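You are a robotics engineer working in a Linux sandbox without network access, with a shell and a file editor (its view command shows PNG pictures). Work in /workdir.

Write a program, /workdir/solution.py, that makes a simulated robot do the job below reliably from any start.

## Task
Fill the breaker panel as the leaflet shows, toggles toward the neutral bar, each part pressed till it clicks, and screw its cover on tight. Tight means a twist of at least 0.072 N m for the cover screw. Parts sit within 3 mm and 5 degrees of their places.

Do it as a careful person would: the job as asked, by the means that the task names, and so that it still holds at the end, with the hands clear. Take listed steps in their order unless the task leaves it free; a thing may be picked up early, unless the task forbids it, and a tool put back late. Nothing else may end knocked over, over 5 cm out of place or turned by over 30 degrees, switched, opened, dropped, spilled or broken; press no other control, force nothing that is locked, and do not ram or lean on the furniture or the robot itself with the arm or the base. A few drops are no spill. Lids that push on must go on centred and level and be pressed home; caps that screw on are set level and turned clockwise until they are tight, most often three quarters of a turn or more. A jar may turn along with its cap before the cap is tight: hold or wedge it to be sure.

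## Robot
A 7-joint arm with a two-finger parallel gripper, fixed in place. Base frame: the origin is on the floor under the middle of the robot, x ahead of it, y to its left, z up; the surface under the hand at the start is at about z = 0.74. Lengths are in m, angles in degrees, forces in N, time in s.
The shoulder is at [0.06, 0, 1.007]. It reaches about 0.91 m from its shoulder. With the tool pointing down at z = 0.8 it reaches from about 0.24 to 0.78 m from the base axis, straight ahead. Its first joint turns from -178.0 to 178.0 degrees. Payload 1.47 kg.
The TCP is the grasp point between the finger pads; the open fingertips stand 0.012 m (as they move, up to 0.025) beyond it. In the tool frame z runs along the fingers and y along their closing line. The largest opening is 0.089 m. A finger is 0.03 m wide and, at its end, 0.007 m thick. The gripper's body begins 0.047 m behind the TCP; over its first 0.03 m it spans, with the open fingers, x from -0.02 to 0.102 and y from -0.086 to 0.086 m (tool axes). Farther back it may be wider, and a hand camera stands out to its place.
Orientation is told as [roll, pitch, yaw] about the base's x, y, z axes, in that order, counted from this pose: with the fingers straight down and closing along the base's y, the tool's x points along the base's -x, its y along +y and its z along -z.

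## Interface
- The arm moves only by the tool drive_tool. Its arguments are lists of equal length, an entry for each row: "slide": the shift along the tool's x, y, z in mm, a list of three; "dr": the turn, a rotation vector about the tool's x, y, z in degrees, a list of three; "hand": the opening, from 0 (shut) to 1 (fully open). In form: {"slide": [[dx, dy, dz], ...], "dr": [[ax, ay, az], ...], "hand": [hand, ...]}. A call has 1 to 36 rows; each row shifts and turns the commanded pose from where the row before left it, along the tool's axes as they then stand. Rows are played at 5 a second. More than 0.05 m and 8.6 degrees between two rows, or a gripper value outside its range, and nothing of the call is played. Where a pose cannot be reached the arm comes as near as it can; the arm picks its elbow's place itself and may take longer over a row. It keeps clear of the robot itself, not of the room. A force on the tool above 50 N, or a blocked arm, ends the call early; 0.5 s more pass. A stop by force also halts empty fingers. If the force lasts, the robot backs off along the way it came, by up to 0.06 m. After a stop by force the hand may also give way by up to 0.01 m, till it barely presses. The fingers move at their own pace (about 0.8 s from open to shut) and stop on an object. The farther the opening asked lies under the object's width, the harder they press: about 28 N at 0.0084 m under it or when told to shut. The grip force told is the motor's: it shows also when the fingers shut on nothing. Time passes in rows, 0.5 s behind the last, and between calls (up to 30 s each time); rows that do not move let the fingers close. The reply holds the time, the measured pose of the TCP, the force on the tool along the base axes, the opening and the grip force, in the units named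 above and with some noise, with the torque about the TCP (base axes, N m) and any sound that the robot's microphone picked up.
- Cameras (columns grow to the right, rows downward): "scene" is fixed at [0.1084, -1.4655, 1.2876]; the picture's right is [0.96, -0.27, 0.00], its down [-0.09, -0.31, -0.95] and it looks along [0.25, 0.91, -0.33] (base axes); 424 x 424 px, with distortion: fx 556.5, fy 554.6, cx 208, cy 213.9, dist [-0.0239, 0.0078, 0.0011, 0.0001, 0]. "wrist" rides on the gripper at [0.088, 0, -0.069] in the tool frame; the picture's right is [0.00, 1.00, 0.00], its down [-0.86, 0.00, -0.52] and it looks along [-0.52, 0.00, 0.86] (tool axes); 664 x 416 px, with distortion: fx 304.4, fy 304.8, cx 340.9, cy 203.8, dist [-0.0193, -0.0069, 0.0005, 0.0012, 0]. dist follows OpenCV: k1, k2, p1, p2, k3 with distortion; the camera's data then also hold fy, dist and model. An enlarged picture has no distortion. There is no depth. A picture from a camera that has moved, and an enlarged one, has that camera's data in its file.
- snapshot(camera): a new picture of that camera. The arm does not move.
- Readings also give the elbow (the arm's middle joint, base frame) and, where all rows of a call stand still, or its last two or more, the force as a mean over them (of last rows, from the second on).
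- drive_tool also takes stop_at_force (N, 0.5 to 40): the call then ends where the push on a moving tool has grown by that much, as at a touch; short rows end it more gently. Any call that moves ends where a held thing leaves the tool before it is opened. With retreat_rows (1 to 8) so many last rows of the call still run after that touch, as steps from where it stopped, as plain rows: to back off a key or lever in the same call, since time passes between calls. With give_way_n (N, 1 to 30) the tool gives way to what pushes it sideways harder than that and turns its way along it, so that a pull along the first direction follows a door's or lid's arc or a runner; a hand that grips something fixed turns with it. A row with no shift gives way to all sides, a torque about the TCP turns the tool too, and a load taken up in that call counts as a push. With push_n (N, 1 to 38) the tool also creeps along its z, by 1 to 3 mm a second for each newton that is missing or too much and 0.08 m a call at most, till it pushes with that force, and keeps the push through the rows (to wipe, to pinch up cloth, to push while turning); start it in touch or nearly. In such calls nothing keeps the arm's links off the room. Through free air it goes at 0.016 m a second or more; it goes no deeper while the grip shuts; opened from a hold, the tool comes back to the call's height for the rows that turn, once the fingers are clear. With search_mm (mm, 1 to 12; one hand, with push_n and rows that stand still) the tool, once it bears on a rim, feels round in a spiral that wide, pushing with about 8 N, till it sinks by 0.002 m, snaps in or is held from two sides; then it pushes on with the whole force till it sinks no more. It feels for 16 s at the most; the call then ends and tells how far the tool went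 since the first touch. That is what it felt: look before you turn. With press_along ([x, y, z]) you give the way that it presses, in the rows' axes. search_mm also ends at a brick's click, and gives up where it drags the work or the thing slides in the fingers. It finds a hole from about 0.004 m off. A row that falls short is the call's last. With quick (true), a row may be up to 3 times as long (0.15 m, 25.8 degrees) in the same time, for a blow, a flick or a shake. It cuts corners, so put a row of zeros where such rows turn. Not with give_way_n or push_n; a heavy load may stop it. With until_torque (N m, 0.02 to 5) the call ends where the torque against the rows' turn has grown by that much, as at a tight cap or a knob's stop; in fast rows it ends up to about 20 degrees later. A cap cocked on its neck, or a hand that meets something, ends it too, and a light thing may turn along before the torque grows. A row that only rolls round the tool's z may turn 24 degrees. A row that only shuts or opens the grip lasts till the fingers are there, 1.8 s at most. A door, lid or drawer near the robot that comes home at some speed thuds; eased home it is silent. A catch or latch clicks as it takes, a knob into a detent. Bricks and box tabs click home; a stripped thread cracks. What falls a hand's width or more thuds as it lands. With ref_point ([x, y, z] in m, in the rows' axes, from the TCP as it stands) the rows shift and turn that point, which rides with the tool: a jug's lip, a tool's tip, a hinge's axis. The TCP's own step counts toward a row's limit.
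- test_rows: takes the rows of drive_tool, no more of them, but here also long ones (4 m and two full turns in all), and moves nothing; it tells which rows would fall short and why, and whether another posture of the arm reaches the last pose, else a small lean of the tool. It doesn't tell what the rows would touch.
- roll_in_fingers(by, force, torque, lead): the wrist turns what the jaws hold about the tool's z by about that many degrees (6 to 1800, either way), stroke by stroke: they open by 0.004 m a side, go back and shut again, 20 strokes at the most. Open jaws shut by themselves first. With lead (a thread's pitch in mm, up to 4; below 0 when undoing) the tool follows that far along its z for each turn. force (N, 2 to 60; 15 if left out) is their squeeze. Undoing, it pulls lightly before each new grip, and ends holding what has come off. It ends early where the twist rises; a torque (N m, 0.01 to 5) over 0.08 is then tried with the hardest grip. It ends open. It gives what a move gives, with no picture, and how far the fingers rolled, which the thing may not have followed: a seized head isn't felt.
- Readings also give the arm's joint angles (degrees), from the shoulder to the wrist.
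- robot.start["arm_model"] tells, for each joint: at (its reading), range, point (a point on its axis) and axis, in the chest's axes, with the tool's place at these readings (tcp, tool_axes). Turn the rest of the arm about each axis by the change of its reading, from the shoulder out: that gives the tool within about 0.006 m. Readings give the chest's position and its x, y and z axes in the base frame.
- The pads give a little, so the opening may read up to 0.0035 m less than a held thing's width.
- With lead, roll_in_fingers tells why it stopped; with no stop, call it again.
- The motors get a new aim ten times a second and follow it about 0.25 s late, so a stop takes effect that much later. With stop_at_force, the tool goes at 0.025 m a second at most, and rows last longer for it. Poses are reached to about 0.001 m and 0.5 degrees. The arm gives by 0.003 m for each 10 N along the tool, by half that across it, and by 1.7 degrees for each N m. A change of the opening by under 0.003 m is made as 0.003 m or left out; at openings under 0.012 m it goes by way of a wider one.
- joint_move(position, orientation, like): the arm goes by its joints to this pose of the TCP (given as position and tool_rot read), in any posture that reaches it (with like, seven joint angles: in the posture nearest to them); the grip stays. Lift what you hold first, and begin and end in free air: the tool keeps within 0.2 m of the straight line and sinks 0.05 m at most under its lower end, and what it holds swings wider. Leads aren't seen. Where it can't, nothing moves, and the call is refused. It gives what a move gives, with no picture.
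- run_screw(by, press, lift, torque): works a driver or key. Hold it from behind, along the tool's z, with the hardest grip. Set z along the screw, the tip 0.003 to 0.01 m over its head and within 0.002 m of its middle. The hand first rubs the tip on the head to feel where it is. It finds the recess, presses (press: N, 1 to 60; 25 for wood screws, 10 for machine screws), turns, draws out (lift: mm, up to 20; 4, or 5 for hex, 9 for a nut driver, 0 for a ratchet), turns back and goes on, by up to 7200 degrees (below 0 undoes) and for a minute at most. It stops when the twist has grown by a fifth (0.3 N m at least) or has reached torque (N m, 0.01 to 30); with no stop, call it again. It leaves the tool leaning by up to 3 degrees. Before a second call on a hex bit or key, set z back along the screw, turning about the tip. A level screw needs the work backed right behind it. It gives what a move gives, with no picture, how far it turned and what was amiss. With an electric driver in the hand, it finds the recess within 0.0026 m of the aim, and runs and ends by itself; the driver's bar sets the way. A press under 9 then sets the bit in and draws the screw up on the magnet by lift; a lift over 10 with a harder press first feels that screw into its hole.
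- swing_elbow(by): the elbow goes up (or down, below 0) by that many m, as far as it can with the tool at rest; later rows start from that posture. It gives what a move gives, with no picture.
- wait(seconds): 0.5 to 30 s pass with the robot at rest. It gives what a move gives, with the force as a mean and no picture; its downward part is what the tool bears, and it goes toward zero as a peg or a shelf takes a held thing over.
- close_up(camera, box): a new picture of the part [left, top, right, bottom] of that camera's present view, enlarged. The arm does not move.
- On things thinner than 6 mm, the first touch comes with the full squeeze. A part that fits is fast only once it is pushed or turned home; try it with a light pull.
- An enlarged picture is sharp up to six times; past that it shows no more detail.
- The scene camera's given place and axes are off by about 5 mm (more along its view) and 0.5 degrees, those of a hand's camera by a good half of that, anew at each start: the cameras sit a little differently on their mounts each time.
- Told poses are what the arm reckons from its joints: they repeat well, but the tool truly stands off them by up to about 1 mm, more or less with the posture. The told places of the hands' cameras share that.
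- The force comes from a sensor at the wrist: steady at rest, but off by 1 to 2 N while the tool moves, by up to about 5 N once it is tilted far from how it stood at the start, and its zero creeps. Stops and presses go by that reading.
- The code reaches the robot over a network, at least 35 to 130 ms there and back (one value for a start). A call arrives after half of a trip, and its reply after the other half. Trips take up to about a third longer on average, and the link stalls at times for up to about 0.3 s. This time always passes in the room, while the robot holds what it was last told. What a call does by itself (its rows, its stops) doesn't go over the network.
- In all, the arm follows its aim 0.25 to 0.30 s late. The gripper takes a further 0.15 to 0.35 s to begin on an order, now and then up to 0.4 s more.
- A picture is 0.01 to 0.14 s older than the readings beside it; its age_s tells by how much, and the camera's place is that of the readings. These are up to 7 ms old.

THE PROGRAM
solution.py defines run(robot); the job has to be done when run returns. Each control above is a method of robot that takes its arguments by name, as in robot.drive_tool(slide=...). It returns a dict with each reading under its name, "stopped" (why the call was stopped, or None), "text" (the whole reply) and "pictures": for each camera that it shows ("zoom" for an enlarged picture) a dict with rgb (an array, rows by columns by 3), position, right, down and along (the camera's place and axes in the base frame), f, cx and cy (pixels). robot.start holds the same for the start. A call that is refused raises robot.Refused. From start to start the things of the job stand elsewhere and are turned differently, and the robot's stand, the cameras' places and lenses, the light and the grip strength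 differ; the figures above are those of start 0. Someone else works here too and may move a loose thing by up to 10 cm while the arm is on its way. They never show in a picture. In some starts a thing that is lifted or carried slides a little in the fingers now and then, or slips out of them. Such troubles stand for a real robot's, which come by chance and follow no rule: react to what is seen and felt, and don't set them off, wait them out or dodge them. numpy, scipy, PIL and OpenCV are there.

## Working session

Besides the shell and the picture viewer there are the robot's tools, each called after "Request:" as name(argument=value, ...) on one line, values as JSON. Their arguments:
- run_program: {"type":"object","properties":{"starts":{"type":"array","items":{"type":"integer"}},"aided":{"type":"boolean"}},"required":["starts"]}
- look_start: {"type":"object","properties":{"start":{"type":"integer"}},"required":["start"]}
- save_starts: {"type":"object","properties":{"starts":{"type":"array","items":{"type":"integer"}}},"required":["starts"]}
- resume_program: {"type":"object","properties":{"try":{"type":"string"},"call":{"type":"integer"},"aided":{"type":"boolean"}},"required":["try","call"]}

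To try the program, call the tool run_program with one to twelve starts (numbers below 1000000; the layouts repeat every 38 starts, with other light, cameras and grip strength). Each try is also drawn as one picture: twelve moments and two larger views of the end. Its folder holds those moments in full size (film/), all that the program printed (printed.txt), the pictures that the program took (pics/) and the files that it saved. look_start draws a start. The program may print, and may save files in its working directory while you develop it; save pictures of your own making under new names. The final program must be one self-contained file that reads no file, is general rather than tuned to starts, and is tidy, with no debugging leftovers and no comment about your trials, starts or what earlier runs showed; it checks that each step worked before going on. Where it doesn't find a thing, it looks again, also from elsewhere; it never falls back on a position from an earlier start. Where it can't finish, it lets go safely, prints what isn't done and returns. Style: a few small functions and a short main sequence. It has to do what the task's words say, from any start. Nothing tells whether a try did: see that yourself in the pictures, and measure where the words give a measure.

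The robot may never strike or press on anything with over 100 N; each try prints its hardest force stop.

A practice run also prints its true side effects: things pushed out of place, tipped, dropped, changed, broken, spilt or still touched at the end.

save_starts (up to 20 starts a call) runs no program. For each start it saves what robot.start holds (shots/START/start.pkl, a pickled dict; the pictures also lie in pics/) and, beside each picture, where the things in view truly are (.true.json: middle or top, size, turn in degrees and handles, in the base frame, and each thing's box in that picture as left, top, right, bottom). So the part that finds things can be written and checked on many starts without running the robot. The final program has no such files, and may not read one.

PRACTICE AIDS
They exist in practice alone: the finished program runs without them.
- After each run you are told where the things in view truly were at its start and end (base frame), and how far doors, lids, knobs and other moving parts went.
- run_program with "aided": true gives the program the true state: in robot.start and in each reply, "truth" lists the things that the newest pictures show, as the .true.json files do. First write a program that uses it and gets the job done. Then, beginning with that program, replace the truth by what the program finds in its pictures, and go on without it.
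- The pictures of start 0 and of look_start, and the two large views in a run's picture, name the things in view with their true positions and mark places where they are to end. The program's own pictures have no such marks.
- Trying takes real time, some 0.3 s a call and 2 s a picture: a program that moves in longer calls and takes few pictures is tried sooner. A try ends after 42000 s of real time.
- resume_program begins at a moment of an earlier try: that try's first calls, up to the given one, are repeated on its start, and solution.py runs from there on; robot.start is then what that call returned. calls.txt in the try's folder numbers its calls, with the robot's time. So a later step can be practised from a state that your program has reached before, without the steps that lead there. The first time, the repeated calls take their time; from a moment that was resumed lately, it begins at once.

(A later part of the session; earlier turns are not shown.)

```bash
cd /workdir && cat src/g_job.py
```

```text
# ---------------------------------------------------------------- the job

ATTEMPTS, TIGHT = 14, 0.072


def line_up(bench, place, marks=PANEL):
    """The tool's pose that puts the load at a place in the panel, as one picture of it and the marks shows."""
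    arm, seen = bench.arm, Thing("panel", marks, bench.panel.pose)
    view = check_load(bench)
    held = arm.load.moved(view.hand.pose)
    if is_reversed([view], held) or (held.shape is BAR and ripple(view, held) < 0.06):
        raise Trouble(f"the {held.kind} part is held the wrong way round")
    others = [thing for thing in bench.fixed if marks is PANEL or thing.shape is COVER] + [held]
    if fit(seen, [view], (0.5, 0.5, 0, 0, 0, 0.1), others, spans=(1.5, 0.8)) > 0.5:
        bench.panel.pose = seen.pose
    return bench.panel.pose @ place @ inv(arm.load.pose)


def press(arm, seat):
    """Presses down toward a seat step by step, yielding sideways; tells whether it clicked."""
    arm.drive([shift(z=10) @ seat] * 2 + [shift(z=6) @ seat])
    for _ in range(14):
        stopped = arm.move(shift(*0.3 * arm.force[:2] * (arm.force[2] > 3), -4) @ arm.aim)
        if "snap" in arm.text:
            arm.move(arm.pose)
            return True
        if stopped or (arm.force[2] > 10 and arm.pose[2, 3] > seat[2, 3] + 3.5):
            break
    return False


def press_home(bench, place, aside=0):
    """Lowers the load, that far aside at first, and presses it into its place till it clicks."""
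    arm, kind = bench.arm, bench.arm.load.kind
    beside = shift(0, aside, 14) @ place
    carry(bench, bench.panel.pose @ beside)
    if arm.move(line_up(bench, beside), 5, stop_at_force=5):
        raise Trouble(f"something is in the way of the {kind} part")
    for x, y in ((0, 0), (0.9, -0.5), (-0.9, -0.5), (0, -1.3), (0, 0.9), (1.5, 0), (-1.5, 0), (0, 0)):
        seat = line_up(bench, shift(x, y) @ place)
        if press(arm, seat):
            bench.wanted.remove(kind)
            release(bench, bench.fixed).pose = bench.panel.pose @ place
            return
        arm.move(shift(z=14) @ seat, 10)
    raise Trouble(f"the {kind} part did not click")


def clear_box(bench):
    """Takes any screw that lies in the box out onto the table."""
    for _ in range(4):
        bench.before = panel_views(bench)
        specks = screws_on(bench.before, [None] * 6, bench.panel, FLOOR + 0.5, [bench.panel])
        screw = next(filter(None, (inspect(bench, speck) for speck in specks)), None)
        if screw is None:
            if specks and bench.setbacks < ATTEMPTS - 4:
                raise Trouble("something glints in the box")
            return
        bench.loose.append(screw)
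        grip, goal = next_move(bench, screw)
        take(bench, screw, grip)
        put(bench, goal)
    raise Trouble("the box does not get empty")


def fit_bar(bench):
    fetch(bench, "bar")
    press_home(bench, shift(TROUGH, 0, 28))


def fit_breaker(bench, kind, y):
    fetch(bench, kind)
    press_home(bench, shift(0, y, SOCKET), aside=-3)


def fit_cover(bench):
    """Lowers the cover over the breakers till it lies on the rim."""
    arm, place = bench.arm, shift(z=RIM)
    fetch(bench, "cover")
    carry(bench, bench.panel.pose @ place)
    arm.move(shift(z=22) @ line_up(bench, place, ROW), 4, stop_at_force=5)
    for _ in range(5):
        seat = line_up(bench, place, ROW)
        arm.drive([shift(z=20) @ seat] * 2)
        arm.move(shift(z=-5) @ seat, 1.5, stop_at_force=8)
        if arm.pose[2, 3] < seat[2, 3] + 5:
            bench.wanted.remove("cover")
            release(bench, bench.fixed, play=6).pose = bench.panel.pose @ place
            return
        arm.move(shift(z=22) @ seat, 4)
    raise Trouble("the cover does not go over the breakers")


def sink(arm, seat):
    """Feels round for a hole with the load's tip; tells whether it went in."""
    rings = [ring(radius, 0, n=n) for radius, n in ((0, 1), (0.9, 6), (1.7, 12))]
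    for offset in np.vstack(rings):
        arm.drive([shift(*offset + 11 * UP) @ seat] * 2)
        arm.move(shift(*offset - 2 * UP) @ seat, 1, stop_at_force=2.5)
        if seat[2, 3] + 1.5 < arm.pose[2, 3] < seat[2, 3] + 5:
            arm.move(shift(z=-3) @ arm.pose, 1, stop_at_force=4)
        if arm.pose[2, 3] < seat[2, 3] + 3.5:
            return True
        arm.move(shift(*offset + 11 * UP) @ seat)
    return False


def has_screw(bench, y):
    """Whether a screw stands in the hole at y."""
    screw = Thing("screw", SCREW, bench.panel.pose @ shift(0, y, LID + 5.5))
    quality = refit(screw, bench.look_twice(screw.pose[:3, 3], 25, 150, 30), (1, 1, 2.5, 0, 0, 0), bench.fixed)
    x, off, z = at(inv(bench.panel.pose), screw.pose[:3, 3]) - [0, y, LID + 2]
    return quality > 0.8 and np.hypot(x, off) < 2.5 and z < 9


def set_screw(bench, y):
    """Stands a screw in the hole at y."""
    arm = bench.arm
    if not bench.setbacks:
        bench.before = panel_views(bench)
    fetch(bench, "screw")
    places = [shift(0, y, LID + 7) @ turn(z=angle - np.sign(y) * 90) for angle in (0, 20, -20, 40, -40)]
    place = next((place for place in places if has_access(
        bench, bench.panel.pose @ place, FITTING[SCREW][0], bench.obstacles(), 1)), places[0])
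    carry(bench, bench.panel.pose @ place)
    arm.move(shift(z=15) @ line_up(bench, place, ROW), 5, stop_at_force=4)
    if not sink(arm, line_up(bench, place, ROW)):
        raise Trouble("the screw does not go into its hole")
    release(bench, [], play=6)
    if not has_screw(bench, y):
        raise Trouble("the screw does not stand in its hole")


def stroke(arm, centre, aside, swing, pace, **stop):
    """Turns a head clockwise by pace a row, held aside of the pads' middle; tells whether it soon stood the torque."""
    def arc(first, last, step=8):
        angles = np.linspace(first, last, 2 + int(abs(last - first) / step))
        return [spun(centre, angle) @ shift(aside) for angle in angles]

    arm.drive(arc(0, swing))
    arm.grip(0)
    if abs(arm.width - 9) > 2:
        raise Trouble("the fingers missed the screw's head")
    first, stopped = arm.pose, arm.drive(arc(swing, -swing, pace), **stop)
    turned = gap(first, arm.pose)[1]
    held = "torque grew" in (stopped or "") and abs(arm.width - 9) < 2 and turned < 33
    arm.grip(15)
    arm.drive(arc(swing - turned, 0))
    return held


def straddle(bench, y):
    """Sets the fingertips on the cover round the screw at y; gives the pose that centres them, and x's outward sign."""
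    arm, hole = bench.arm, bench.panel.pose @ shift(0, y, LID + tip_reach(9))
    side = np.sign(hole[:2, 1] @ hole[:2, 3])
    centre, outward = hole @ turn(z=90 * side) @ turn(x=180), side * np.sign(y)
    beside = centre @ shift(11 * outward)
    arm.grip(15)
    bench.hover(beside, backed_off)
    if arm.move(shift(z=4) @ beside, 4, stop_at_force=4):
        raise Trouble("something is in the way to the screw")
    arm.move(shift(z=-4) @ beside, 1, stop_at_force=2)
    centre[2, 3] = arm.pose[2, 3]
    return centre, outward


def head_height(arm, centre, outward):
    """Feels with one fingertip how far the top of a straddled head stands over the cover."""
    over = centre @ shift(5 * outward, 11)
    arm.move(shift(z=14) @ arm.aim)
    arm.drive([shift(z=14) @ over] * 2)
    arm.move(shift(z=-2) @ over, 1, stop_at_force=2)
    return arm.pose[2, 3] - centre[2, 3]


def tighten(bench, y):
    """Runs the screw at y down in long strokes that pass beside the breakers, and tightens it in short, slow ones."""
    arm = bench.arm
    if not has_screw(bench, y):
        set_screw(bench, y)
    centre, outward = straddle(bench, y)
    for _ in range(45):
        if (all(stroke(arm, centre, 11 * outward, 49, 8, until_torque=TIGHT) for _ in range(2))
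                and any(stroke(arm, centre, 3 * outward, 15, 2, until_torque=TIGHT) for _ in range(6))):
            break
    else:
        raise Trouble("the screw does not get tight")
    # The wrist springs back at a stop, so the last strokes have none: they turn on till the fingers slip.
    for _ in range(10):
        stroke(arm, centre, 3 * outward, 15, 1)
    height = head_height(arm, centre, outward)
    arm.move(backed_off(arm.aim), 10)
    if not 2.5 < height < 5.3:
        raise Trouble("the screw's head does not lie on the cover")


def begin(bench):
    find_panel(bench)
    survey(bench)


def persist(bench, step, *arguments):
    """Does a step; after each trouble it gets the hand clear, looks at the table anew and tries again."""
    for attempt in range(ATTEMPTS):
        bench.setbacks = attempt
        try:
            if attempt and bench.table:
                recover(bench)
                survey(bench)
            step(bench, *arguments)
            return True
        except (Trouble, bench.robot.Refused) as trouble:
            print(f"Trouble: {trouble}.")
    return False


def withdraw(bench):
    """Sets down what is held and takes the hand up."""
    for _ in range(2):
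        with contextlib.suppress(Trouble, bench.robot.Refused):
            recover(bench)
            bench.arm.move(bench.arm.raised(bench.arm.aim, 150), 10, stop_at_force=10)
            return


STEPS = [("looking round", begin), ("clearing the box", clear_box), ("the neutral bar", fit_bar),
         *[(f"part {n + 1} of the row", fit_breaker, LEAFLET_ORDER[n], y) for n, y in enumerate(SLOTS)],
         ("the cover", fit_cover),
         ("setting the left screw", set_screw, POST), ("setting the right screw", set_screw, -POST),
         ("tightening the left screw", tighten, POST), ("tightening the right screw", tighten, -POST)]


def run(robot):
    bench, left = Bench(robot), list(STEPS)
    while left and persist(bench, *left[0][1:]):
        left.pop(0)
    withdraw(bench)
    print("Not done: " + "; ".join(step[0] for step in left) if left else "The panel is filled and closed.")
```

```bash
cd /workdir && cat dev/lib.py dev/debug.py dev/full.py dev/t_sv.py dev/F dev/ctx.sh dev/sub.py; ls runs | tail -25
```

```text
import pickle,time,glob,json,sys,os
exec(''.join(open(f).read() for f in sorted(glob.glob('/workdir/src/*.py'))))
def mk(d,fix,w=89):
    T=d['told']; return View(dict(position=T[:3,3]/1000,down=T[:3,1],along=T[:3,2],f=d['f'],cx=d['centre'][0],cy=d['centre'][1],rgb=d['rgb']),fix,hand_at(d['hand'],d.get('w',w)))
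def draw(v,things,scale=1):
    im=cv2.resize(v.rgb.astype(np.uint8)[:,:,::-1],None,fx=scale,fy=scale,interpolation=cv2.INTER_CUBIC)
    for t in things:
        m,h=edge_pieces(v,t,[])
        for a,b in zip(v.pixels(at(t.pose,m-h)),v.pixels(at(t.pose,m+h))):
            cv2.line(im,tuple((((a+.5)*scale-.5)*16).round().astype(int)),tuple((((b+.5)*scale-.5)*16).round().astype(int)),(0,255,0) if t.kind!='other' else (255,0,255),1,cv2.LINE_AA,4)
    return im
def sheet(ims,n,out='/tmp/a.png',s=1):
    ims=[cv2.resize(i,None,fx=s,fy=s,interpolation=cv2.INTER_AREA) for i in ims]
    h=max(i.shape[0] for i in ims);w=max(i.shape[1] for i in ims)
    M=np.zeros((h*((len(ims)+n-1)//n),w*n,3),np.uint8)
    for k,i in enumerate(ims): M[k//n*h:k//n*h+i.shape[0],k%n*w:k%n*w+i.shape[1]]=i
    cv2.imwrite(out,M)
def survey(s):
    f=sorted(glob.glob(f'/workdir/runs/*_start{s}/survey.pkl'))[-1]; d=pickle.load(open(f,'rb'))
    fix=np.eye(4); cal=[mk(x,fix) for x in d['cal']]; sv=[mk(x,fix,0) for x in d['survey']]
    p=Thing('panel',PANEL,pickle.load(open('/workdir/dev/panels.pkl','rb'))[s]); p.pose[2,3]=740; calibrate(p,cal+([sv[2]] if len(cal)<6 else [])); survey.leaflet=mk(d['leaflet'],fix) if 'leaflet' in d else None
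    return p,cal,sv

def truth(s):
    out={}
    for c in ('scene','wrist'):
        for t in json.load(open(f'/workdir/shots/{s}/pics/000_{c}.true.json'))['things']: out[tuple(t['centre'])]=t
    return list(out.values())
def dims(make,p0,cases,spans=(1.5,1,.6,.6),free=(1,1,0,0,0,1)):
    """cases: list of (view, pose, others); make(params)->(lines, occluding shape or None). Fits params and a small pose change per case."""
    p=np.array(p0,float); n=len(p); fr=np.nonzero(free)[0]; X=np.zeros((len(cases),6))
    for span in spans:
        lines,occ=make(p); lines=np.array(lines,float); mid,half,idx=pieces(lines,7); frac=np.linalg.norm(mid-lines[idx,0],axis=1)/np.linalg.norm(lines[idx,1]-lines[idx,0],axis=1); M=[]
        for k,(v,pose,others) in enumerate(cases):
            P=pose@motion(X[k]); ok=v.sees(at(P,mid),others+([Thing('x',occ,P)] if occ else []))
            if ok.sum()<6: continue
            f,ac,w=edges_near(v,at(P,mid[ok]),half[ok]@P[:3,:3].T,span); M.append((k,ok,f,ac,w/v.scale(P[:3,3])/(.3*span)))
        def res(x):
            L=np.array(make(x[:n],True)[0] if make.__code__.co_argcount>1 else make(x[:n])[0],float); m=L[idx,0]+(L[idx,1]-L[idx,0])*frac[:,None]; X[:,fr]=x[n:].reshape(len(cases),-1)
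            return np.concatenate([((cases[k][0].pixels(at(cases[k][1]@motion(X[k]),m[ok]))-f)*ac).sum(1)*w for k,ok,f,ac,w in M]+[(x[:n]-p0)/3,x[n:]/2])
        x=least_squares(res,np.r_[p,X[:,fr].ravel()],loss='cauchy',max_nfev=12).x; res(x); p=x[:n]
    return p,X
def thaw(ts): return [Thing(k,Shape([Solid(x) for x in c]) if c else PANEL if k=='panel' else ROW if k=='row' else KINDS[k].shape,P) for k,P,c in ts]
def views_of(run,who='',lo=0,hi=10**9):
    out=[]
    for f in sorted(glob.glob(f'/workdir/runs/{run}/views.pkl')):
        for d in pickle.load(open(f,'rb')):
            if who in d['who'] and lo<=d['n']<=hi:
                d['rgb']=cv2.imread(os.path.dirname(f)+f"/v{d['n']:04d}.png")[:,:,::-1]; v=mk(d,d['fix']); v.d=d; v.tag=f"{f.split('/')[-2]}:{d['n']}"; out.append(v)
    return out
def label(im,t): cv2.putText(im,t,(4,16),0,.55,(0,255,255),1,cv2.LINE_AA); return im

# ======== dev only
import pickle, time, sys, glob, traceback
class Rec:
    def __init__(s,r): s.r=r; s.start=r.start; s.Refused=r.Refused; s.n=0; s.clock=0; s.log=open('log.txt','w'); s.views=[]
    def __getattr__(s,name):
        f=getattr(s.r,name)
        def g(**k):
            try: r=f(**k)
            except s.Refused as e: s.log.write(f'   refused {name} {str(e)[:80]}\n'); raise
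            if name=='test_rows':
                s.n+=1
                if 'every row is in reach' not in r: s.log.write(f'   test_rows {r["text"][18:30]} {r["text"].split("(")[1][:32]}\n')
                return r
            s.n+=1; s.clock=r.get('clock',s.clock); s.last=r
            if 'position' in r:
                ex=[l[:170 if 'limit' in l else 60] for l in r['text'].split('\n') if not l.startswith(('stops so far','hardest press','clock','position','tool_rot','force','mean force','moment','grip_','joint','elbow','chest'))]
                o={a:b for a,b in k.items() if a not in('slide','dr','hand','position','orientation','like')}
                s.log.write(f"  {s.n} {s.clock} {name[:5]}{len(k.get('hand',[]))} {o or ''} {np.round(np.multiply(r['position'],1000),1).tolist()} {r['tool_rot']} F{r.get('mean force',r['force'])} M{r['moment']} w{r['grip_width']*1000:.1f} J{[round(j) for j in r['joint angles']]} {ex or ''}\n"); s.log.flush()
            return r
        return g
R=None
def log(*a):
    t=' '.join(str(np.round(x,2).tolist()) if isinstance(x,(np.ndarray,float,np.floating)) else str(x) for x in a); R.log.write(f'[{R.n} {R.clock}] {t}\n'); R.log.flush()
def six(T): return np.r_[T[:3,3],rotvec(T)].round(1)
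_pic=Bench.picture
def picture(s,*a,**k):
    v=_pic(s,*a,**k); v.n=R.n; cv2.imwrite(f'v{R.n:04d}.png',v.rgb.astype(np.uint8)[:,:,::-1])
    R.views.append(dict(n=R.n,told=v.told,f=v.f,centre=v.centre,hand=v.hand.pose,w=s.arm.width,fix=s.fix.copy(),who='<'.join(f.name for f in traceback.extract_stack()[-2:-7:-1] if f.name not in('g','<listcomp>')),things=freeze(s.fixed+s.loose),load=freeze([s.arm.load] if s.arm.load else []),table=freeze([s.table] if s.table else []),fits=[]))
    pickle.dump(R.views,open('views.pkl','wb')); return v
Bench.picture=picture
def freeze(ts): return [(x.kind,x.pose.copy(),None if x.shape is PANEL or (x.kind in KINDS and x.shape is KINDS[x.kind].shape) else [o.corners for o in x.shape.solids]) for x in ts]
def thaw(ts): return [Thing(k,Shape([Solid(x) for x in c]) if c else PANEL if k=='panel' else KINDS[k].shape,P) for k,P,c in ts]
def fitlog(_fit):
  def fit(thing,views,slack,*a,**k):
    P=thing.pose.copy(); q=_fit(thing,views,slack,*a,**k); who=sys._getframe(1).f_code.co_name
    if who not in('spot','fallen','calibrate','leaflet_in','refit','screw_near'):
        A=k.get('axes'); A=np.eye(4) if A is None else A; C=shift(*at(P,thing.shape.middle)); C[:3,:3]=A[:3,:3]
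        log('fit',who,thing.kind,'q',float(q),six(inv(C)@thing.pose@inv(P)@C)); R.views[-1]['fits'].append(('row' if thing.shape is ROW else thing.kind,P,thing.pose.copy(),q)); pickle.dump(R.views,open('views.pkl','wb'))
    return q
  return fit
fit=fitlog(fit); refit=fitlog(refit)
_glide=Arm.glide
def glide(s,*a):
    t=time.process_time(); r=_glide(s,*a); log('glide',r,'cpu',time.process_time()-t); return r
Arm.glide=glide
def traced(name):
    f=globals()[name]
    def g(*a,**k):
        t=time.process_time()
        try: r=f(*a,**k)
        except Trouble as e: log(name,'TROUBLE',e); raise
        if name=='next_move': log(name,a[1].kind,a[1].middle.round(),'w',r[0].width,'play',r[0].play,'flaw',r[0].flaw,'slant',slant(a[1].pose@r[0].pose),*(('->',slant(r[1].pose@r[0].pose),r[1].middle.round()) if r[1] else ()),'cpu',time.process_time()-t)
        elif name=='locate': log(name,r.kind,r.middle.round(1),'up',r.pose[2,:3].round(1),'stray'*r.stray)
        elif name=='fallen': log(name,a[2],*((r.middle.round(),r.pose[2,:3].round(1),edge_quality(a[0],r,a[3])) if r else [None]),'cpu',time.process_time()-t)
        elif name=='screws_on': log(name,[at(inv(a[2].pose),x.middle).round().tolist() for x in r])
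        elif name=='screw_near': log(name,*((at(inv(a[2].pose),r.pose[:3,3]),r.pose[2,2],edge_quality(a[0],r,a[3])) if r else [None]))
        elif name=='head_height': log(name,r)
        elif name=='sweep': log('swept cpu',time.process_time()-t)
        elif name=='press': log(name,r,'aim-off',(inv(a[1])@a[0].pose)[:3,3])
        elif name=='survey': log(name,[(x.kind,*x.middle[:2].round().astype(int).tolist()) for x in a[0].loose],'cpu',time.process_time()-t)
        elif name=='calibrate': log(name,r,six(a[0].pose))
        return r
    globals()[name]=g
for name in ('next_move','locate','survey','calibrate','take','put','press_home','recover','fit_cover','set_screw','tighten','fallen','screws_on','screw_near','press','clear_box','sweep','head_height'): traced(name)
def checkpoint(b,tag):
    pickle.dump(dict(n=R.n,fix=b.fix,mounts=b.mounts,mount=b.mount,lens={k:v for k,v in b.lens.items()},fixed=freeze(b.fixed),loose=freeze(b.loose),table=freeze([b.table]),wanted=b.wanted,aim=b.arm.aim,opening=b.arm.opening,pose=b.arm.pose,kin=b.arm.kinematics.__dict__,last={k:v for k,v in R.last.items() if k!='pictures'},arm={k:getattr(b.arm,k) for k in('pose','width','joints','force','moment','stopped','text')}),open(f'ck_{tag}.pkl','wb')); log('CHECKPOINT',tag)
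def restore(robot,path):
    d=pickle.load(open(path,'rb')); b=Bench.__new__(Bench); a=b.arm=Arm.__new__(Arm); a.robot=b.robot=robot; a.kinematics=Kinematics.__new__(Kinematics); a.kinematics.__dict__=d['kin']; a.load=None
    a.__dict__.update(d['arm']); a.aim=d['aim']; a.opening=d['opening']; b.fix=d['fix']; b.mounts=d.get('mounts',[d['mount']]); b.lens=d['lens']; b.fixed=thaw(d['fixed']); b.loose=thaw(d['loose']); b.table=thaw(d['table'])[0]; b.panel=b.fixed[1]; b.wanted=d['wanted']; b.surveys=1; R.n=d['n']
    return b
_run=run
def run(robot):
    global R; R=Rec(robot)
    _persist=persist
    def logged(b,step,*a):
        log('STEP',step.__name__,*a); return _persist(b,step,*a)
    globals()['persist']=logged
    try: _run(R)
    except Exception: log('CRASH',traceback.format_exc()); raise
    log('END')
exec(open('/workdir/dev/lib.py').read())
for run in sys.argv[1:]:
    D=pickle.load(open(f'runs/{run}/views.pkl','rb')); ns=[d['n'] for d in D if d['who'].startswith('look<survey')]
    table=thaw([d for d in D if d['table']][0]['table'])[0]
    views=views_of(run,'look<survey',0,ns[5]); known=[STAND]+thaw(views[0].d['things'])[1:3]; panel=known[1]; miss=[]
    for kind in ["cover", *LEAFLET_ORDER, "bar"]:
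        t=spot(views,kind,known,table); (known if t else miss).append(t or kind)
    known+=list(clutter_in(views,panel,known,table))
    print(run,'missing',miss,'clutter',sum(t.kind=='clutter' for t in known),[s.middle[:2].round().tolist() for s in screws_in(views,panel,known,table)],flush=True)
#!/bin/sh
sed -E 's/stop_at_force/saf/; s/until_torque/ut/; s/ M\[[^]]*\]//; s/ J\[[^]]*\]//; s/: the force on the tool.*//' | cut -c1-${1:-150}
#!/bin/sh
# ctx.sh log pattern before after [width]
n=$(grep -n -- "$2" $1 | head -1 | cut -d: -f1); [ -z "$n" ] && { echo none; exit; }
a=$((n-$3)); [ $a -lt 1 ] && a=1
sed -n ${a},$((n+$4))p $1 | dev/F ${5:-150}
def sub(f,*pairs):
    s=open(f).read()
    for a,b in pairs:
        assert s.count(a)==1,(f,a,s.count(a))
        s=s.replace(a,b)
    open(f,'w').write(s)
049_start87
049_start89
049_start91
049_start94
050_start0
051_start20
051_start21
051_start22
051_start23
051_start24
051_start25
051_start26
051_start27
051_start92
051_start95
052_start115
052_start121
052_start123
052_start130
052_start133
052_start58
052_start59
052_start60
052_start62
052_start64
```

```bash
cd /workdir && cat src/d_arm.py
```

```text
# ---------------------------------------------------------------- the arm

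class Kinematics:
    """The arm's joints, from the model that the robot tells."""

    def __init__(self, start):
        model = start["arm_model"]
        chest = shift(*np.multiply(start["chest position"], 1000))
        chest[:3, :3] = np.transpose(start["chest axes"])
        self.zero = np.radians(model["at"])
        self.low, self.high = np.radians(model["range"]).T + [[0.06], [-0.06]]
        self.high[3] -= 0.14  # With the elbow folded right up, the arm is in its own way.
        self.points = at(chest, np.multiply(model["point"], 1000))
        self.axes = np.array([unit(chest[:3, :3] @ axis) for axis in model["axis"]])
        self.tool = chest @ frame(np.multiply(model["tcp"], 1000), *model["tool_axes"][1:])

    def forward(self, joints):
        """The tool's pose, and a point and the direction of each joint's axis."""
        T, points, axes = np.eye(4), np.zeros((7, 3)), np.zeros((7, 3))
        for i, change in enumerate(joints - self.zero):
            points[i], axes[i] = at(T, self.points[i]), T[:3, :3] @ self.axes[i]
            T[:3, :3] = T[:3, :3] @ cv2.Rodrigues(self.axes[i] * change)[0]
            T[:3, 3] = points[i] - T[:3, :3] @ self.points[i]
        return T @ self.tool, points, axes

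    def wrist(self, joints):
        return Thing("wrist", WRIST, shift(*self.forward(joints)[1][5]))

    def follow(self, goal, joints, relax=0):
        """The joint angles near the given ones that reach the goal, or None."""
        rest = joints
        for step in range(relax + 20):
            T, points, axes = self.forward(joints)
            error = np.r_[(goal - T)[:3, 3] / 250, cv2.Rodrigues(goal[:3, :3] @ T[:3, :3].T)[0].ravel()]
            if step >= relax and np.abs(error).max() < 1e-3:
                return joints
            J = np.vstack([cross(axes, T[:3, 3] - points).T / 250, axes.T])
            back = J.T @ inv(J @ J.T + (2e-4 + 0.02 * error @ error) * np.eye(6))
            change = back @ error + (step < relax) * 0.4 * (np.eye(7) - back @ J) @ (rest - joints)
            joints = np.clip(joints + change / max(1, 2 * np.abs(change).max()), self.low, self.high)
        return None

    def posture(self, goal):
        """Joint angles that reach the goal with the elbow up, or None."""
        wrist = at(goal, [0, 0, -247]) - self.points[0]
        if np.linalg.norm(wrist) > 720:
            return None
        swing = np.arctan2(wrist[1], wrist[0])
        side = np.array([-np.sin(swing), np.cos(swing), 0])
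        roll = np.arctan2(-goal[:3, 0] @ side, -goal[:3, 1] @ side)
        for last in (roll, -roll) if abs(roll) > 2.2 else (roll,):
            joints = self.follow(goal, np.array([swing, 0, 0, 1.7, 0, 1.6, np.clip(last, -2.8, 2.8)]), relax=6)
            if joints is not None:
                return joints
        return None

    def beyond(self, place):
        """How far a place on the table lies beyond the easy reach of an upright tool."""
        return max(0.0, np.linalg.norm((place - self.points[0])[:2]) - 680)

    def ways_up(self, joints):
        """Ever longer series of postures that take the hand up and away from where a posture has it."""
        pose, shoulder = self.forward(joints)[0], self.points[0]
        way = shoulder + 450 * unit((pose[:3, 3] - shoulder) * [1, 1, 0]) + 100 * UP - pose[:3, 3]
        raised = [self.follow(shift(*share * way) @ pose, joints) for share in (0.2, 0.5)]
        raised = [posture for posture in raised if posture is not None]
        tucked = np.array([joints[0], -0.3, 0, 1.5, 0, 1.8, joints[6]])
        return [[]] + [[posture] for posture in raised] + [raised[-1:] + [tucked]]


def rows_through(start, poses):
    """The rows of drive_tool that lead through the poses, and the pose where they end."""
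    rows = {"slide": [], "dr": []}
    for goal in poses:
        step = inv(start) @ goal
        rows["slide"].append(step[:3, 3].round(1).tolist())
        rows["dr"].append(rotvec(step).round(1).tolist())
        start = start @ shift(*rows["slide"][-1]) @ turn(*rows["dr"][-1])
    return rows, start


class Arm:
    """The robot's moves; aim is the commanded pose, pose the measured one, load a held thing in the tool frame."""

    def __init__(self, robot):
        self.robot, self.kinematics, self.load = robot, Kinematics(robot.start), None
        self.read(robot.start)
        self.aim, self.opening = self.pose, self.width

    def read(self, reply):
        self.pose = shift(*np.multiply(reply["position"], 1000))
        self.pose[:3, :3] = Rotation.from_euler("xyz", reply["tool_rot"], degrees=True).as_matrix() @ DOWN[:3, :3]
        self.width, self.joints = 1000 * reply["grip_width"], np.radians(reply["joint angles"])
        self.force = np.array(reply.get("mean force", reply["force"]))
        self.stopped, self.text = reply["stopped"], reply["text"]
        if self.load and (self.width < 3 or "left the tool" in self.text):
            lost, self.load, self.aim = self.load, None, self.pose
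            raise Trouble(f"the {lost.kind} part has slipped out")

    def drive(self, poses, **options):
        """Goes through the poses, a row for each; tells why it ended early, if it did."""
        for first in range(0, len(poses), 36):
            rows, self.aim = rows_through(self.aim, poses[first:first + 36])
            hand = [min(1.0, self.opening / 89)] * len(rows["dr"])
            self.read(self.robot.drive_tool(**rows, hand=hand, **options))
            if self.stopped or "out of reach" in self.text:
                self.aim = self.pose
                return self.stopped or "out of reach"
        return None

    def move(self, goal, step=30.0, **options):
        return self.drive(between(self.aim, goal, step), **options)

    def reaches(self, poses):
        """Whether the robot finds that it gets through the poses."""
        rows, _ = rows_through(self.aim, poses[::-(len(poses) // 36 + 1)][::-1])
        return "every row is in reach" in self.robot.test_rows(**rows, hand=[0] * len(rows["dr"]))["text"]

    def grip(self, opening):
        self.opening = opening
        self.drive([self.aim] * 2)

    def jump(self, joints, splits=3):
        """Goes to a posture by the joints, in parts if the robot refuses the whole; tells whether it got there."""
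        goal = self.kinematics.forward(joints)[0]
        angles = Rotation.from_matrix((goal @ DOWN)[:3, :3]).as_euler("xyz", degrees=True)
        try:
            self.read(self.robot.joint_move(position=(goal[:3, 3] / 1000).tolist(), orientation=angles.tolist(),
                                            like=np.degrees(joints).tolist()))
        except self.robot.Refused:
            return splits > 0 and self.jump((self.joints + joints) / 2, splits - 1) and self.jump(joints, splits - 1)
        self.aim = goal
        return self.arrived(goal)

    def arrived(self, goal):
        there = not self.stopped and np.hypot(*gap(self.pose, goal)) < 6
        if not there:
            self.aim = self.pose
        if self.stopped:
            raise Trouble(f"the arm was stopped: {self.stopped}")
        return there

    def movers(self, pose):
        return [hand_at(pose, self.width)] + ([self.load.moved(pose)] if self.load else [])

    def lowest(self, pose):
        return min(mover.lowest for mover in self.movers(pose))

    def room(self, joints, obstacles):
        """The least gap that the hand, its load and the wrist keep in a posture."""
        movers = self.movers(self.kinematics.forward(joints)[0]) + [self.kinematics.wrist(joints)]
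        return min(clearance(mover, obstacles) for mover in movers)

    def passes(self, pose, obstacles):
        return all(clearance(mover, obstacles, 12) >= 12 for mover in self.movers(pose))

    def copes(self, joints, poses, obstacles=()):
        """Whether the arm gets through the poses from a posture, with its wrist clear."""
        for pose in poses:
            joints = self.kinematics.follow(pose, joints)
            if joints is None or clearance(self.kinematics.wrist(joints), obstacles) < 10:
                return False
        return True

    def way_is_clear(self, stops, obstacles):
        margin = min(15.0, self.room(stops[0], obstacles) - 2, self.room(stops[-1], obstacles) - 2)
        for first, last in zip(stops, stops[1:]):
            count = 2 + int(np.abs(last - first) @ [20, 20, 10, 15, 8, 8, 4])
            if any(self.room(joints, obstacles) < margin for joints in np.linspace(first, last, count)[1:]):
                return False
        return True

    def swing(self, joints, obstacles):
        """Goes to a posture by the joints, on the lowest way that is clear; tells whether it got there."""
        ways = itertools.product(*[enumerate(self.kinematics.ways_up(end)) for end in (self.joints, joints)])
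        for (_, up), (_, down) in sorted(ways, key=lambda way: way[0][0] + way[1][0]):
            stops = up + down[::-1] + [joints]
            if self.way_is_clear([self.joints] + stops, obstacles):
                return all(self.jump(stop) for stop in stops)
        return False

    def raised(self, pose, level):
        """The tool's pose straight over a pose, with all that it moves that far over the table at least."""
        return shift(z=max(0, TABLE + level - self.lowest(pose))) @ pose

    def level_ways(self, start, goal, level):
        """Ways from over a pose to over the goal; they turn first, on the way or last, tilted or upright."""
        short = (heading(goal[:3, 1]) - heading(start[:3, 1]) + 180) % 360 - 180
        first, last = self.raised(start, level), self.raised(goal, level)
        way = last[:3, 3] - first[:3, 3]
        for spin, (before, after) in itertools.product((short, short - np.copysign(360, short)),
                                                       ((0, 1), (0, 0), (1, 0))):
            begin, end = shift(*before * way) @ first, shift(*-after * way) @ last
            for turning in ((begin, end), (upright(begin), upright(end))):
                stops = [first, begin, *turning, end, last]
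                yield [first] + [pose for a, b, angle in zip(stops, stops[1:], (0, 0, spin, 0, 0))
                                 if angle or max(gap(a, b)) > 0.1 for pose in between(a, b, 30, angle)]

    def could_glide(self, start, goal):
        """Whether the arm, once it is at a pose, has a low way from there to the goal."""
        joints = self.kinematics.posture(start)
        return any(self.copes(joints, way + [goal]) for way in self.level_ways(start, goal, 55))

    def over(self, way, obstacles):
        """A level way, raised wherever it has to pass over something."""
        rises = [next((z for z in (0, 15, 30, 45, 60, 80, 100, 150) if self.passes(shift(z=z) @ pose, obstacles)), 260)
                 for pose in way]
        stops = [shift(z=z) @ pose for z, pose in zip(ndimage.maximum_filter1d(rises, 3), way)]
        return [pose for first, last in zip(stops[:1] + stops, stops) for pose in between(first, last, 36)]

    def glide(self, goals, obstacles):
        """Goes by rows to over the first of the goals, on a low way from which it gets to all; tells whether it did."""
        for level in (40, 100, 300):
            ways = [self.over(way, obstacles) for way in self.level_ways(self.aim, goals[0], level)
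                    if self.copes(self.joints, way + goals)]
            for way in sorted(ways, key=lambda way: sum(self.lowest(pose) - TABLE - 30 for pose in way)):
                if (all(self.passes(pose, obstacles) for pose in way)
                        and self.copes(self.joints, way + goals, obstacles) and self.reaches(way + goals)):
                    self.drive(between(self.aim, way[0], 15) + way)
                    return self.arrived(way[-1]) and self.copes(self.joints, goals, obstacles)
        return False

    def travel(self, joints, obstacles):
        """Takes the tool to where a posture has it."""
        if self.swing(joints, obstacles):
            return
        goal = self.kinematics.forward(joints)[0]
        if self.glide([goal], obstacles):
            self.move(goal)
            return
        self.glide([upright(self.raised(self.aim, 150))], obstacles)
        if not self.swing(joints, obstacles):
            raise Trouble("no clear way for the arm")
```

```bash
cd /workdir && grep -v '^  ' runs/052_start64/log.txt | cut -c1-220 | head -70; cat runs/052_start64/printed.txt | head -20
```

```text
[0 0] STEP begin
[16 28.7] calibrate 0.16 [534.7, -29.5, 739.4, 0.0, 0.0, -0.1]
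[31 51.3] survey [('cover', 466, 360), ('blue', 375, 59), ('red', 526, -249), ('green', 318, -346), ('white', 425, -334), ('red', 663, -137), ('blue', 432, -413), ('red', 309, -127), ('bar', 643, 144), ('clutter', 645, -
[31 51.3] STEP clear_box
[44 89.8] screws_on []
[44 89.8] STEP fit_bar
[46 93.8] fit rolled_by_studs bar q 0.16 [0.9, -0.2, 0.0, 0.0, 0.0, 0.0]
[46 93.8] fit rolled_by_studs bar q 0.99 [-0.0, 0.0, 0.0, 0.0, -0.0, 0.0]
[46 93.8] fit rolled_by_studs bar q 0.61 [-1.6, -2.2, 0.0, 0.0, 0.0, -0.3]
[46 93.8] fit rolled_by_studs bar q 0.55 [-1.1, 1.1, 0.0, -0.0, 0.0, 0.0]
[46 93.8] locate bar [644.0, 144.2, 746.0] up [-1.0, 0.0, 0.0] 
[46 93.8] next_move bar [644.0, 144.0, 746.0] w 16 play 12.0 flaw 8.0 slant 30.0 -> 60.0 [610.0, 180.0, 790.0] cpu 1.02
[49 100.8] fit take bar q 0.97 [-0.1, -0.1, 0.0, -0.0, 0.0, -0.0]
[53 111.7] put TROUBLE the bar part has slipped out
[68 132.2] survey [('cover', 466, 361), ('blue', 375, 59), ('red', 526, -249), ('green', 318, -346), ('white', 425, -334), ('red', 663, -137), ('blue', 432, -413), ('red', 309, -127), ('bar', 619, 163), ('clutter', 645, 
[70 148.7] fit rolled_by_studs bar q 0.16 [-0.5, -0.8, 0.0, 0.0, 0.0, -0.1]
[70 148.7] fit rolled_by_studs bar q 0.85 [0.0, -0.0, 0.0, -0.0, -0.0, 0.0]
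[70 148.7] fit rolled_by_studs bar q 0.71 [-1.8, 2.7, 0.0, -0.0, -0.0, 0.1]
[70 148.7] fit rolled_by_studs bar q 0.47 [-1.2, -1.1, 0.0, 0.0, 0.0, -0.1]
[76 158.6] fit inspect bar q 0.76 [-0.1, 0.4, 0.0, 0.0, -0.0, -0.1]
[76 158.6] locate bar [621.5, 163.7, 746.0] up [-1.0, 0.0, 0.0] 
[76 158.6] next_move bar [622.0, 164.0, 746.0] w 16 play 12.0 flaw 10.1 slant 15.0 -> 75.0 [610.0, 180.0, 790.0] cpu 0.39
[79 163.7] fit take bar q 0.89 [-0.1, -0.1, 0.0, -0.0, -0.0, -0.0]
[83 176.6] put TROUBLE the bar part has slipped out
[98 196.7] survey [('cover', 466, 361), ('blue', 375, 59), ('red', 526, -249), ('green', 318, -345), ('white', 425, -334), ('red', 664, -137), ('blue', 432, -413), ('red', 309, -127), ('bar', 676, 179), ('clutter', 643, 
[100 206.1] fit rolled_by_studs bar q 0.18 [1.0, 0.1, 0.0, 0.0, 0.0, 0.1]
[100 206.1] fit rolled_by_studs bar q 1.0 [-0.0, 0.0, 0.0, -0.0, -0.0, 0.0]
[100 206.1] fit rolled_by_studs bar q 0.68 [-0.6, -3.0, 0.0, 0.0, 0.0, -0.3]
[100 206.1] fit rolled_by_studs bar q 0.56 [-1.4, 0.5, 0.0, -0.0, 0.0, 0.1]
[106 216.2] fit inspect bar q 0.77 [-0.0, -0.4, 0.0, -0.0, 0.0, 0.0]
[106 216.2] locate bar [676.7, 180.2, 746.0] up [-1.0, 0.0, 0.0] 
[106 216.2] next_move bar [677.0, 180.0, 746.0] w 16 play 12.0 flaw 8.0 slant 30.0 -> 60.0 [650.0, 200.0, 790.0] cpu 0.28
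[109 220.3] fit take bar q 0.95 [0.2, 0.3, 0.0, 0.0, -0.0, 0.1]
[113 235.2] glide True cpu 0.6
[114 235.2] fit check_load bar q 0.89 [0.5, -0.2, -0.0, 0.0, 1.2, 0.0]
[118 245.3] next_move bar [650.0, 200.0, 790.0] w 12 play 12.0 flaw 11.0 slant 60.0 -> 30.0 [610.0, 180.0, 750.0] cpu 0.09
[122 252.8] fit take bar q 0.82 [0.5, -0.4, 0.0, -0.0, 0.0, 2.0]
[126 261.6] put TROUBLE the bar part has slipped out
[152 313.1] fallen bar [407.0, -135.0, 841.0] [0.5, 0.8, 0.3] 1.0 cpu 9.76
[152 313.1] survey [('cover', 466, 361), ('blue', 375, 59), ('red', 526, -249), ('green', 318, -345), ('white', 425, -334), ('red', 663, -137), ('blue', 432, -413), ('red', 309, -127), ('bar', 407, -135), ('clutter', 644
[152 313.1] locate bar [407.1, -135.1, 840.8] up [0.5, 0.8, 0.3] stray
[152 313.1] next_move bar [407.0, -135.0, 841.0] w 16 play 12.0 flaw 1.43 slant 57.69 -> 0.0 [430.0, -540.0, 746.0] cpu 0.51
[158 337.6] take TROUBLE the fingers missed the bar part
[185 397.1] fallen bar [404.0, -158.0, 832.0] [0.3, 0.7, -0.6] 1.0 cpu 9.87
[185 397.1] survey [('cover', 466, 361), ('blue', 375, 60), ('red', 526, -250), ('green', 317, -346), ('white', 425, -334), ('red', 663, -137), ('blue', 432, -414), ('red', 309, -127), ('bar', 404, -158), ('clutter', 645
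[185 397.1] locate bar [404.4, -157.7, 831.8] up [0.3, 0.7, -0.6] stray
[185 397.1] next_move bar [404.0, -158.0, 832.0] w 12 play 12.0 flaw 1.43 slant 53.19 -> 0.0 [430.0, -540.0, 750.0] cpu 0.16
[191 418.6] take TROUBLE the fingers missed the bar part
[220 472.9] fallen bar None cpu 40.02
[228 513.2] fallen bar None cpu 9.31
[228 513.2] survey [('cover', 466, 360), ('blue', 375, 59), ('red', 663, -137), ('green', 318, -346), ('white', 425, -334), ('red', 526, -249), ('blue', 432, -413), ('red', 309, -127), ('clutter', 643, -346), ('clutter',
[228 513.2] locate TROUBLE no bar part is in sight
[254 574.6] fallen bar None cpu 36.82
[262 617.5] fallen bar None cpu 17.06
[262 617.5] survey [('cover', 466, 360), ('blue', 375, 59), ('red', 526, -249), ('green', 318, -345), ('white', 426, -334), ('red', 663, -137), ('blue', 432, -413), ('red', 309, -127), ('clutter', 644, -346), ('clutter',
[262 617.5] locate TROUBLE no bar part is in sight
[288 689.4] fallen bar [349.0, -40.0, 826.0] [-0.3, 0.9, 0.4] 1.0 cpu 8.46
[288 689.4] survey [('cover', 466, 361), ('blue', 375, 59), ('red', 526, -250), ('green', 318, -346), ('white', 426, -334), ('red', 663, -137), ('blue', 432, -414), ('red', 309, -127), ('bar', 349, -40), ('clutter', 645,
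[288 689.4] locate bar [348.9, -40.0, 826.2] up [-0.3, 0.9, 0.4] stray
[288 689.4] next_move bar [349.0, -40.0, 826.0] w 16 play 12.0 flaw 4.43 slant 70.52 -> 0.0 [430.0, -540.0, 746.0] cpu 1.05
[294 710.6] take TROUBLE the fingers missed the bar part
[322 767.6] fallen bar None cpu 47.07
[330 808.0] fallen bar None cpu 14.02
[330 808.0] survey [('cover', 466, 360), ('blue', 375, 59), ('red', 663, -137), ('green', 318, -346), ('white', 425, -335), ('red', 526, -250), ('blue', 432, -413), ('red', 309, -127), ('clutter', 644, -348), ('clutter',
[330 808.0] locate TROUBLE no bar part is in sight
[356 878.3] fallen bar [643.0, 91.0, 835.0] [0.2, 1.0, -0.2] 0.8500000238418579 cpu 39.26
[356 878.3] survey [('cover', 466, 361), ('blue', 375, 59), ('red', 526, -249), ('green', 318, -346), ('white', 426, -334), ('red', 663, -137), ('blue', 432, -414), ('red', 309, -126), ('bar', 643, 91), ('clutter', 644, 
[356 878.3] locate bar [642.6, 90.5, 835.3] up [0.2, 1.0, -0.2] stray
[356 878.3] next_move bar [643.0, 91.0, 835.0] w 12 play 12.0 flaw 8.0 slant 48.99 -> 30.0 [530.0, 180.0, 750.0] cpu 0.19
[362 920.6] take TROUBLE the fingers missed the bar part
Trouble: the bar part has slipped out.
Trouble: the bar part has slipped out.
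Trouble: the bar part has slipped out.
Trouble: the fingers missed the bar part.
Trouble: the fingers missed the bar part.
Trouble: no bar part is in sight.
Trouble: no bar part is in sight.
Trouble: the fingers missed the bar part.
Trouble: no bar part is in sight.
Trouble: the fingers missed the bar part.
Trouble: no bar part is in sight.
Trouble: no bar part is in sight.
Trouble: no bar part is in sight.
Trouble: no bar part is in sight.
Not done: the neutral bar; part 1 of the row; part 2 of the row; part 3 of the row; part 4 of the row; part 5 of the row; part 6 of the row; part 7 of the row; the cover; setting the left screw; setting the right screw; tightening the left screw; tightening the right screw
```

```bash
cd /workdir && cat dev/t_stray.py dev/t_sp.py; grep -h "\] fallen" runs/04*/log.txt runs/05*/log.txt runs/03[4-9]*/log.txt -H | grep -v None | cut -c1-150
```

```text
exec(open('/workdir/dev/lib.py').read())
ims=[]
for s in map(int,sys.argv[1].split(',')):
    V=views_of(f'033_start{s}','panel_views')
    for v in V: v.fix=V[-1].fix
    kinds=[l.split()[3] for l in open(f'runs/033_start{s}/log.txt') if ' DROP ' in l]
    found=[]
    for k,kind in enumerate(kinds,1):
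        vs=V[6*k:6*k+6]
        if len(vs)<6: break
        known=[t for t in thaw(vs[0].d['things'])[1:] if t.kind not in('screw','leaflet')]; t0=time.time()
        t=fallen(vs,V[:6],kind,known+found,at(known[0].pose,[-25,0,0]),260 if kind=="cover" else 150)
        print(s,kind,t and (t.middle.round().tolist(),np.round(t.note,2).tolist(),float(round(clearance(t,known+found),1))),round(time.time()-t0,1),flush=True)
        if t: found.append(t)
        ims.append(label(draw(vs[3],[t] if t else []),vs[3].tag))
sheet(ims,5,s=.55,out=sys.argv[2] if len(sys.argv)>2 else '/tmp/a.png')
exec(open('/workdir/dev/lib.py').read())
import types
def bench_for(s,things):
    st=pickle.load(open(f'/workdir/shots/{s}/start.pkl','rb')); b=Bench(types.SimpleNamespace(start=st)); b.fixed=things; b.panel=things[1]; return b
if __name__=='__main__':
  for s in map(int,sys.argv[1].split(',')):
    V=views_of(f'033_start{s}','panel_views')
    for v in V: v.fix=V[-1].fix
    kinds=[l.split()[3] for l in open(f'runs/033_start{s}/log.txt') if ' DROP ' in l]; found=[]
    for k,kind in enumerate(kinds,1):
        vs=V[6*k:6*k+6]
        if len(vs)<6: break
        known=[t for t in thaw(vs[0].d['things']) if t.kind not in('screw',)]; b=bench_for(s,known); b.table=thaw(vs[0].d['table'])[0]
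        t=fallen(vs,V[:6],kind,known+found[:0],at(known[1].pose,PANEL.middle),100+KINDS[kind].shape.radius)
        if not t: print(s,kind,None); continue
        b.loose=[t]; t0=time.time()
        try: g,goal=next_move(b,t); print(s,kind,t.pose[2,:3].round(1),'w',g.width,g.play,'flaw',round(g.flaw),'slant',round(slant(t.pose@g.pose)),goal and (round(slant(goal.pose@g.pose)),goal.pose[2,:3].round().tolist()),round(time.time()-t0,1),flush=True)
        except Trouble as e: print(s,kind,e,round(time.time()-t0,1))
runs/046_start54/log.txt:[52 97.5] fallen bar [276.0, 716.0, 746.0] [-1.0, 0.0, -0.0] 0.7099999785423279 cpu 8.31
runs/046_start54/log.txt:[94 204.8] fallen bar [500.0, 593.0, 749.0] [-1.0, 0.1, -0.1] 0.5199999809265137 cpu 6.87
runs/046_start84/log.txt:[44 93.2] fallen blue [313.0, -43.0, 792.0] [-0.9, -0.0, 0.3] 0.699999988079071 cpu 28.16
runs/047_start42/log.txt:[44 83.9] fallen red [295.0, -51.0, 859.0] [0.2, -1.0, -0.2] 0.6899999976158142 cpu 30.76
runs/047_start80/log.txt:[193 467.4] fallen red [297.0, -45.0, 860.0] [0.2, -1.0, -0.2] 0.699999988079071 cpu 29.43
runs/048_start42/log.txt:[547 1241.3] fallen red [291.0, -27.0, 753.0] [0.0, -1.0, -0.0] 0.8600000143051147 cpu 4.52
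runs/048_start47/log.txt:[44 79.8] fallen blue [329.0, -80.0, 752.0] [-0.0, -1.0, -0.0] 0.8600000143051147 cpu 28.47
runs/048_start48/log.txt:[44 83.5] fallen blue [289.0, 43.0, 752.0] [-0.0, -1.0, -0.0] 0.800000011920929 cpu 34.67
runs/048_start53/log.txt:[95 229.0] fallen bar [721.0, 140.0, 747.0] [1.0, -0.0, -0.0] 0.800000011920929 cpu 8.17
runs/048_start53/log.txt:[365 792.1] fallen green [530.0, -46.0, 787.0] [0.0, -0.3, 1.0] 0.5799999833106995 cpu 37.96
runs/048_start54/log.txt:[52 98.7] fallen bar [276.0, 716.0, 746.0] [-1.0, -0.0, 0.0] 0.7300000190734863 cpu 7.34
runs/048_start54/log.txt:[282 571.2] fallen white [487.0, 332.0, 782.0] [-0.1, 0.2, 1.0] 0.8299999833106995 cpu 8.54
runs/049_start85/log.txt:[303 632.7] fallen green [565.0, -44.0, 764.0] [0.0, 1.0, -0.0] 0.8500000238418579 cpu 9.75
runs/049_start85/log.txt:[344 735.1] fallen green [559.0, -54.0, 765.0] [0.0, 1.0, -0.0] 0.8399999737739563 cpu 10.61
runs/049_start91/log.txt:[278 573.4] fallen red [543.0, -97.0, 779.0] [0.1, 0.8, 0.6] 0.8299999833106995 cpu 10.48
runs/051_start22/log.txt:[316 1018.0] fallen bar [712.0, 420.0, 747.0] [1.0, -0.0, -0.2] 0.800000011920929 cpu 8.95
runs/051_start23/log.txt:[52 96.3] fallen bar [273.0, 740.0, 745.0] [-1.0, 0.0, -0.1] 0.75 cpu 5.48
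runs/051_start23/log.txt:[73 174.2] fallen bar [273.0, 740.0, 746.0] [-1.0, 0.0, -0.1] 0.75 cpu 5.7
runs/051_start27/log.txt:[95 209.3] fallen bar [447.0, 527.0, 746.0] [-1.0, 0.0, 0.1] 0.7400000095367432 cpu 7.54
runs/051_start92/log.txt:[52 104.8] fallen bar [274.0, 717.0, 744.0] [-1.0, 0.0, -0.1] 0.699999988079071 cpu 22.8
runs/051_start95/log.txt:[238 495.2] fallen green [488.0, -404.0, 763.0] [-0.2, 1.0, 0.0] 0.8700000047683716 cpu 3.26
runs/052_start59/log.txt:[333 631.8] fallen white [380.0, 430.0, 783.0] [0.0, -0.0, 1.0] 0.7599999904632568 cpu 6.28
runs/052_start60/log.txt:[81 167.8] fallen bar [764.0, 243.0, 830.0] [-0.6, 0.8, -0.1] 1.0 cpu 9.79
runs/052_start62/log.txt:[404 801.2] fallen red [476.0, -36.0, 779.0] [-0.0, -0.5, 0.8] 0.7599999904632568 cpu 11.05
runs/052_start64/log.txt:[152 313.1] fallen bar [407.0, -135.0, 841.0] [0.5, 0.8, 0.3] 1.0 cpu 9.76
runs/052_start64/log.txt:[185 397.1] fallen bar [404.0, -158.0, 832.0] [0.3, 0.7, -0.6] 1.0 cpu 9.87
runs/052_start64/log.txt:[288 689.4] fallen bar [349.0, -40.0, 826.0] [-0.3, 0.9, 0.4] 1.0 cpu 8.46
runs/052_start64/log.txt:[356 878.3] fallen bar [643.0, 91.0, 835.0] [0.2, 1.0, -0.2] 0.8500000238418579 cpu 39.26
runs/039_start49/log.txt:[128 436.4] fallen red [713.0, -159.0, 813.0] [-0.4, -0.1, -0.9] 0.8899999856948853 cpu 20.76
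runs/039_start49/log.txt:[178 628.7] fallen bar [757.0, -87.0, 766.0] [-1.0, -0.0, 0.1] 0.3700000047683716 cpu 6.58
runs/039_start49/log.txt:[212 772.2] fallen bar [838.0, -264.0, 744.0] [0.9, 0.0, -0.5] 0.18000000715255737 cpu 29.0
runs/039_start49/log.txt:[240 911.3] fallen red [747.0, -148.0, 836.0] [0.4, -0.3, -0.9] 0.7799999713897705 cpu 26.19
runs/039_start49/log.txt:[290 1111.0] fallen bar [808.0, -262.0, 756.0] [-0.7, 0.3, -0.7] 0.20000000298023224 cpu 30.98
runs/039_start49/log.txt:[324 1266.8] fallen red [794.0, -90.0, 828.0] [-1.0, 0.2, -0.0] 1.0 cpu 14.25
runs/039_start49/log.txt:[324 1266.8] fallen bar [742.0, 36.0, 788.0] [0.2, -0.6, -0.7] 0.7599999904632568 cpu 40.38
runs/039_start49/log.txt:[359 1420.6] fallen red [806.0, -104.0, 819.0] [-1.0, 0.2, 0.1] 0.8899999856948853 cpu 24.03
runs/039_start49/log.txt:[409 1611.4] fallen bar [840.0, -250.0, 765.0] [0.6, -0.4, -0.7] 0.25999999046325684 cpu 22.95
runs/039_start49/log.txt:[441 1737.5] fallen bar [746.0, 29.0, 789.0] [-0.9, -0.4, 0.3] 0.7300000190734863 cpu 42.41
runs/039_start50/log.txt:[684 1377.7] fallen red [494.0, 409.0, 789.0] [1.0, -0.0, 0.0] 0.8700000047683716 cpu 10.12
runs/039_start54/log.txt:[50 97.0] fallen bar [276.0, 716.0, 747.0] [1.0, -0.0, -0.0] 0.7099999785423279 cpu 7.11
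```

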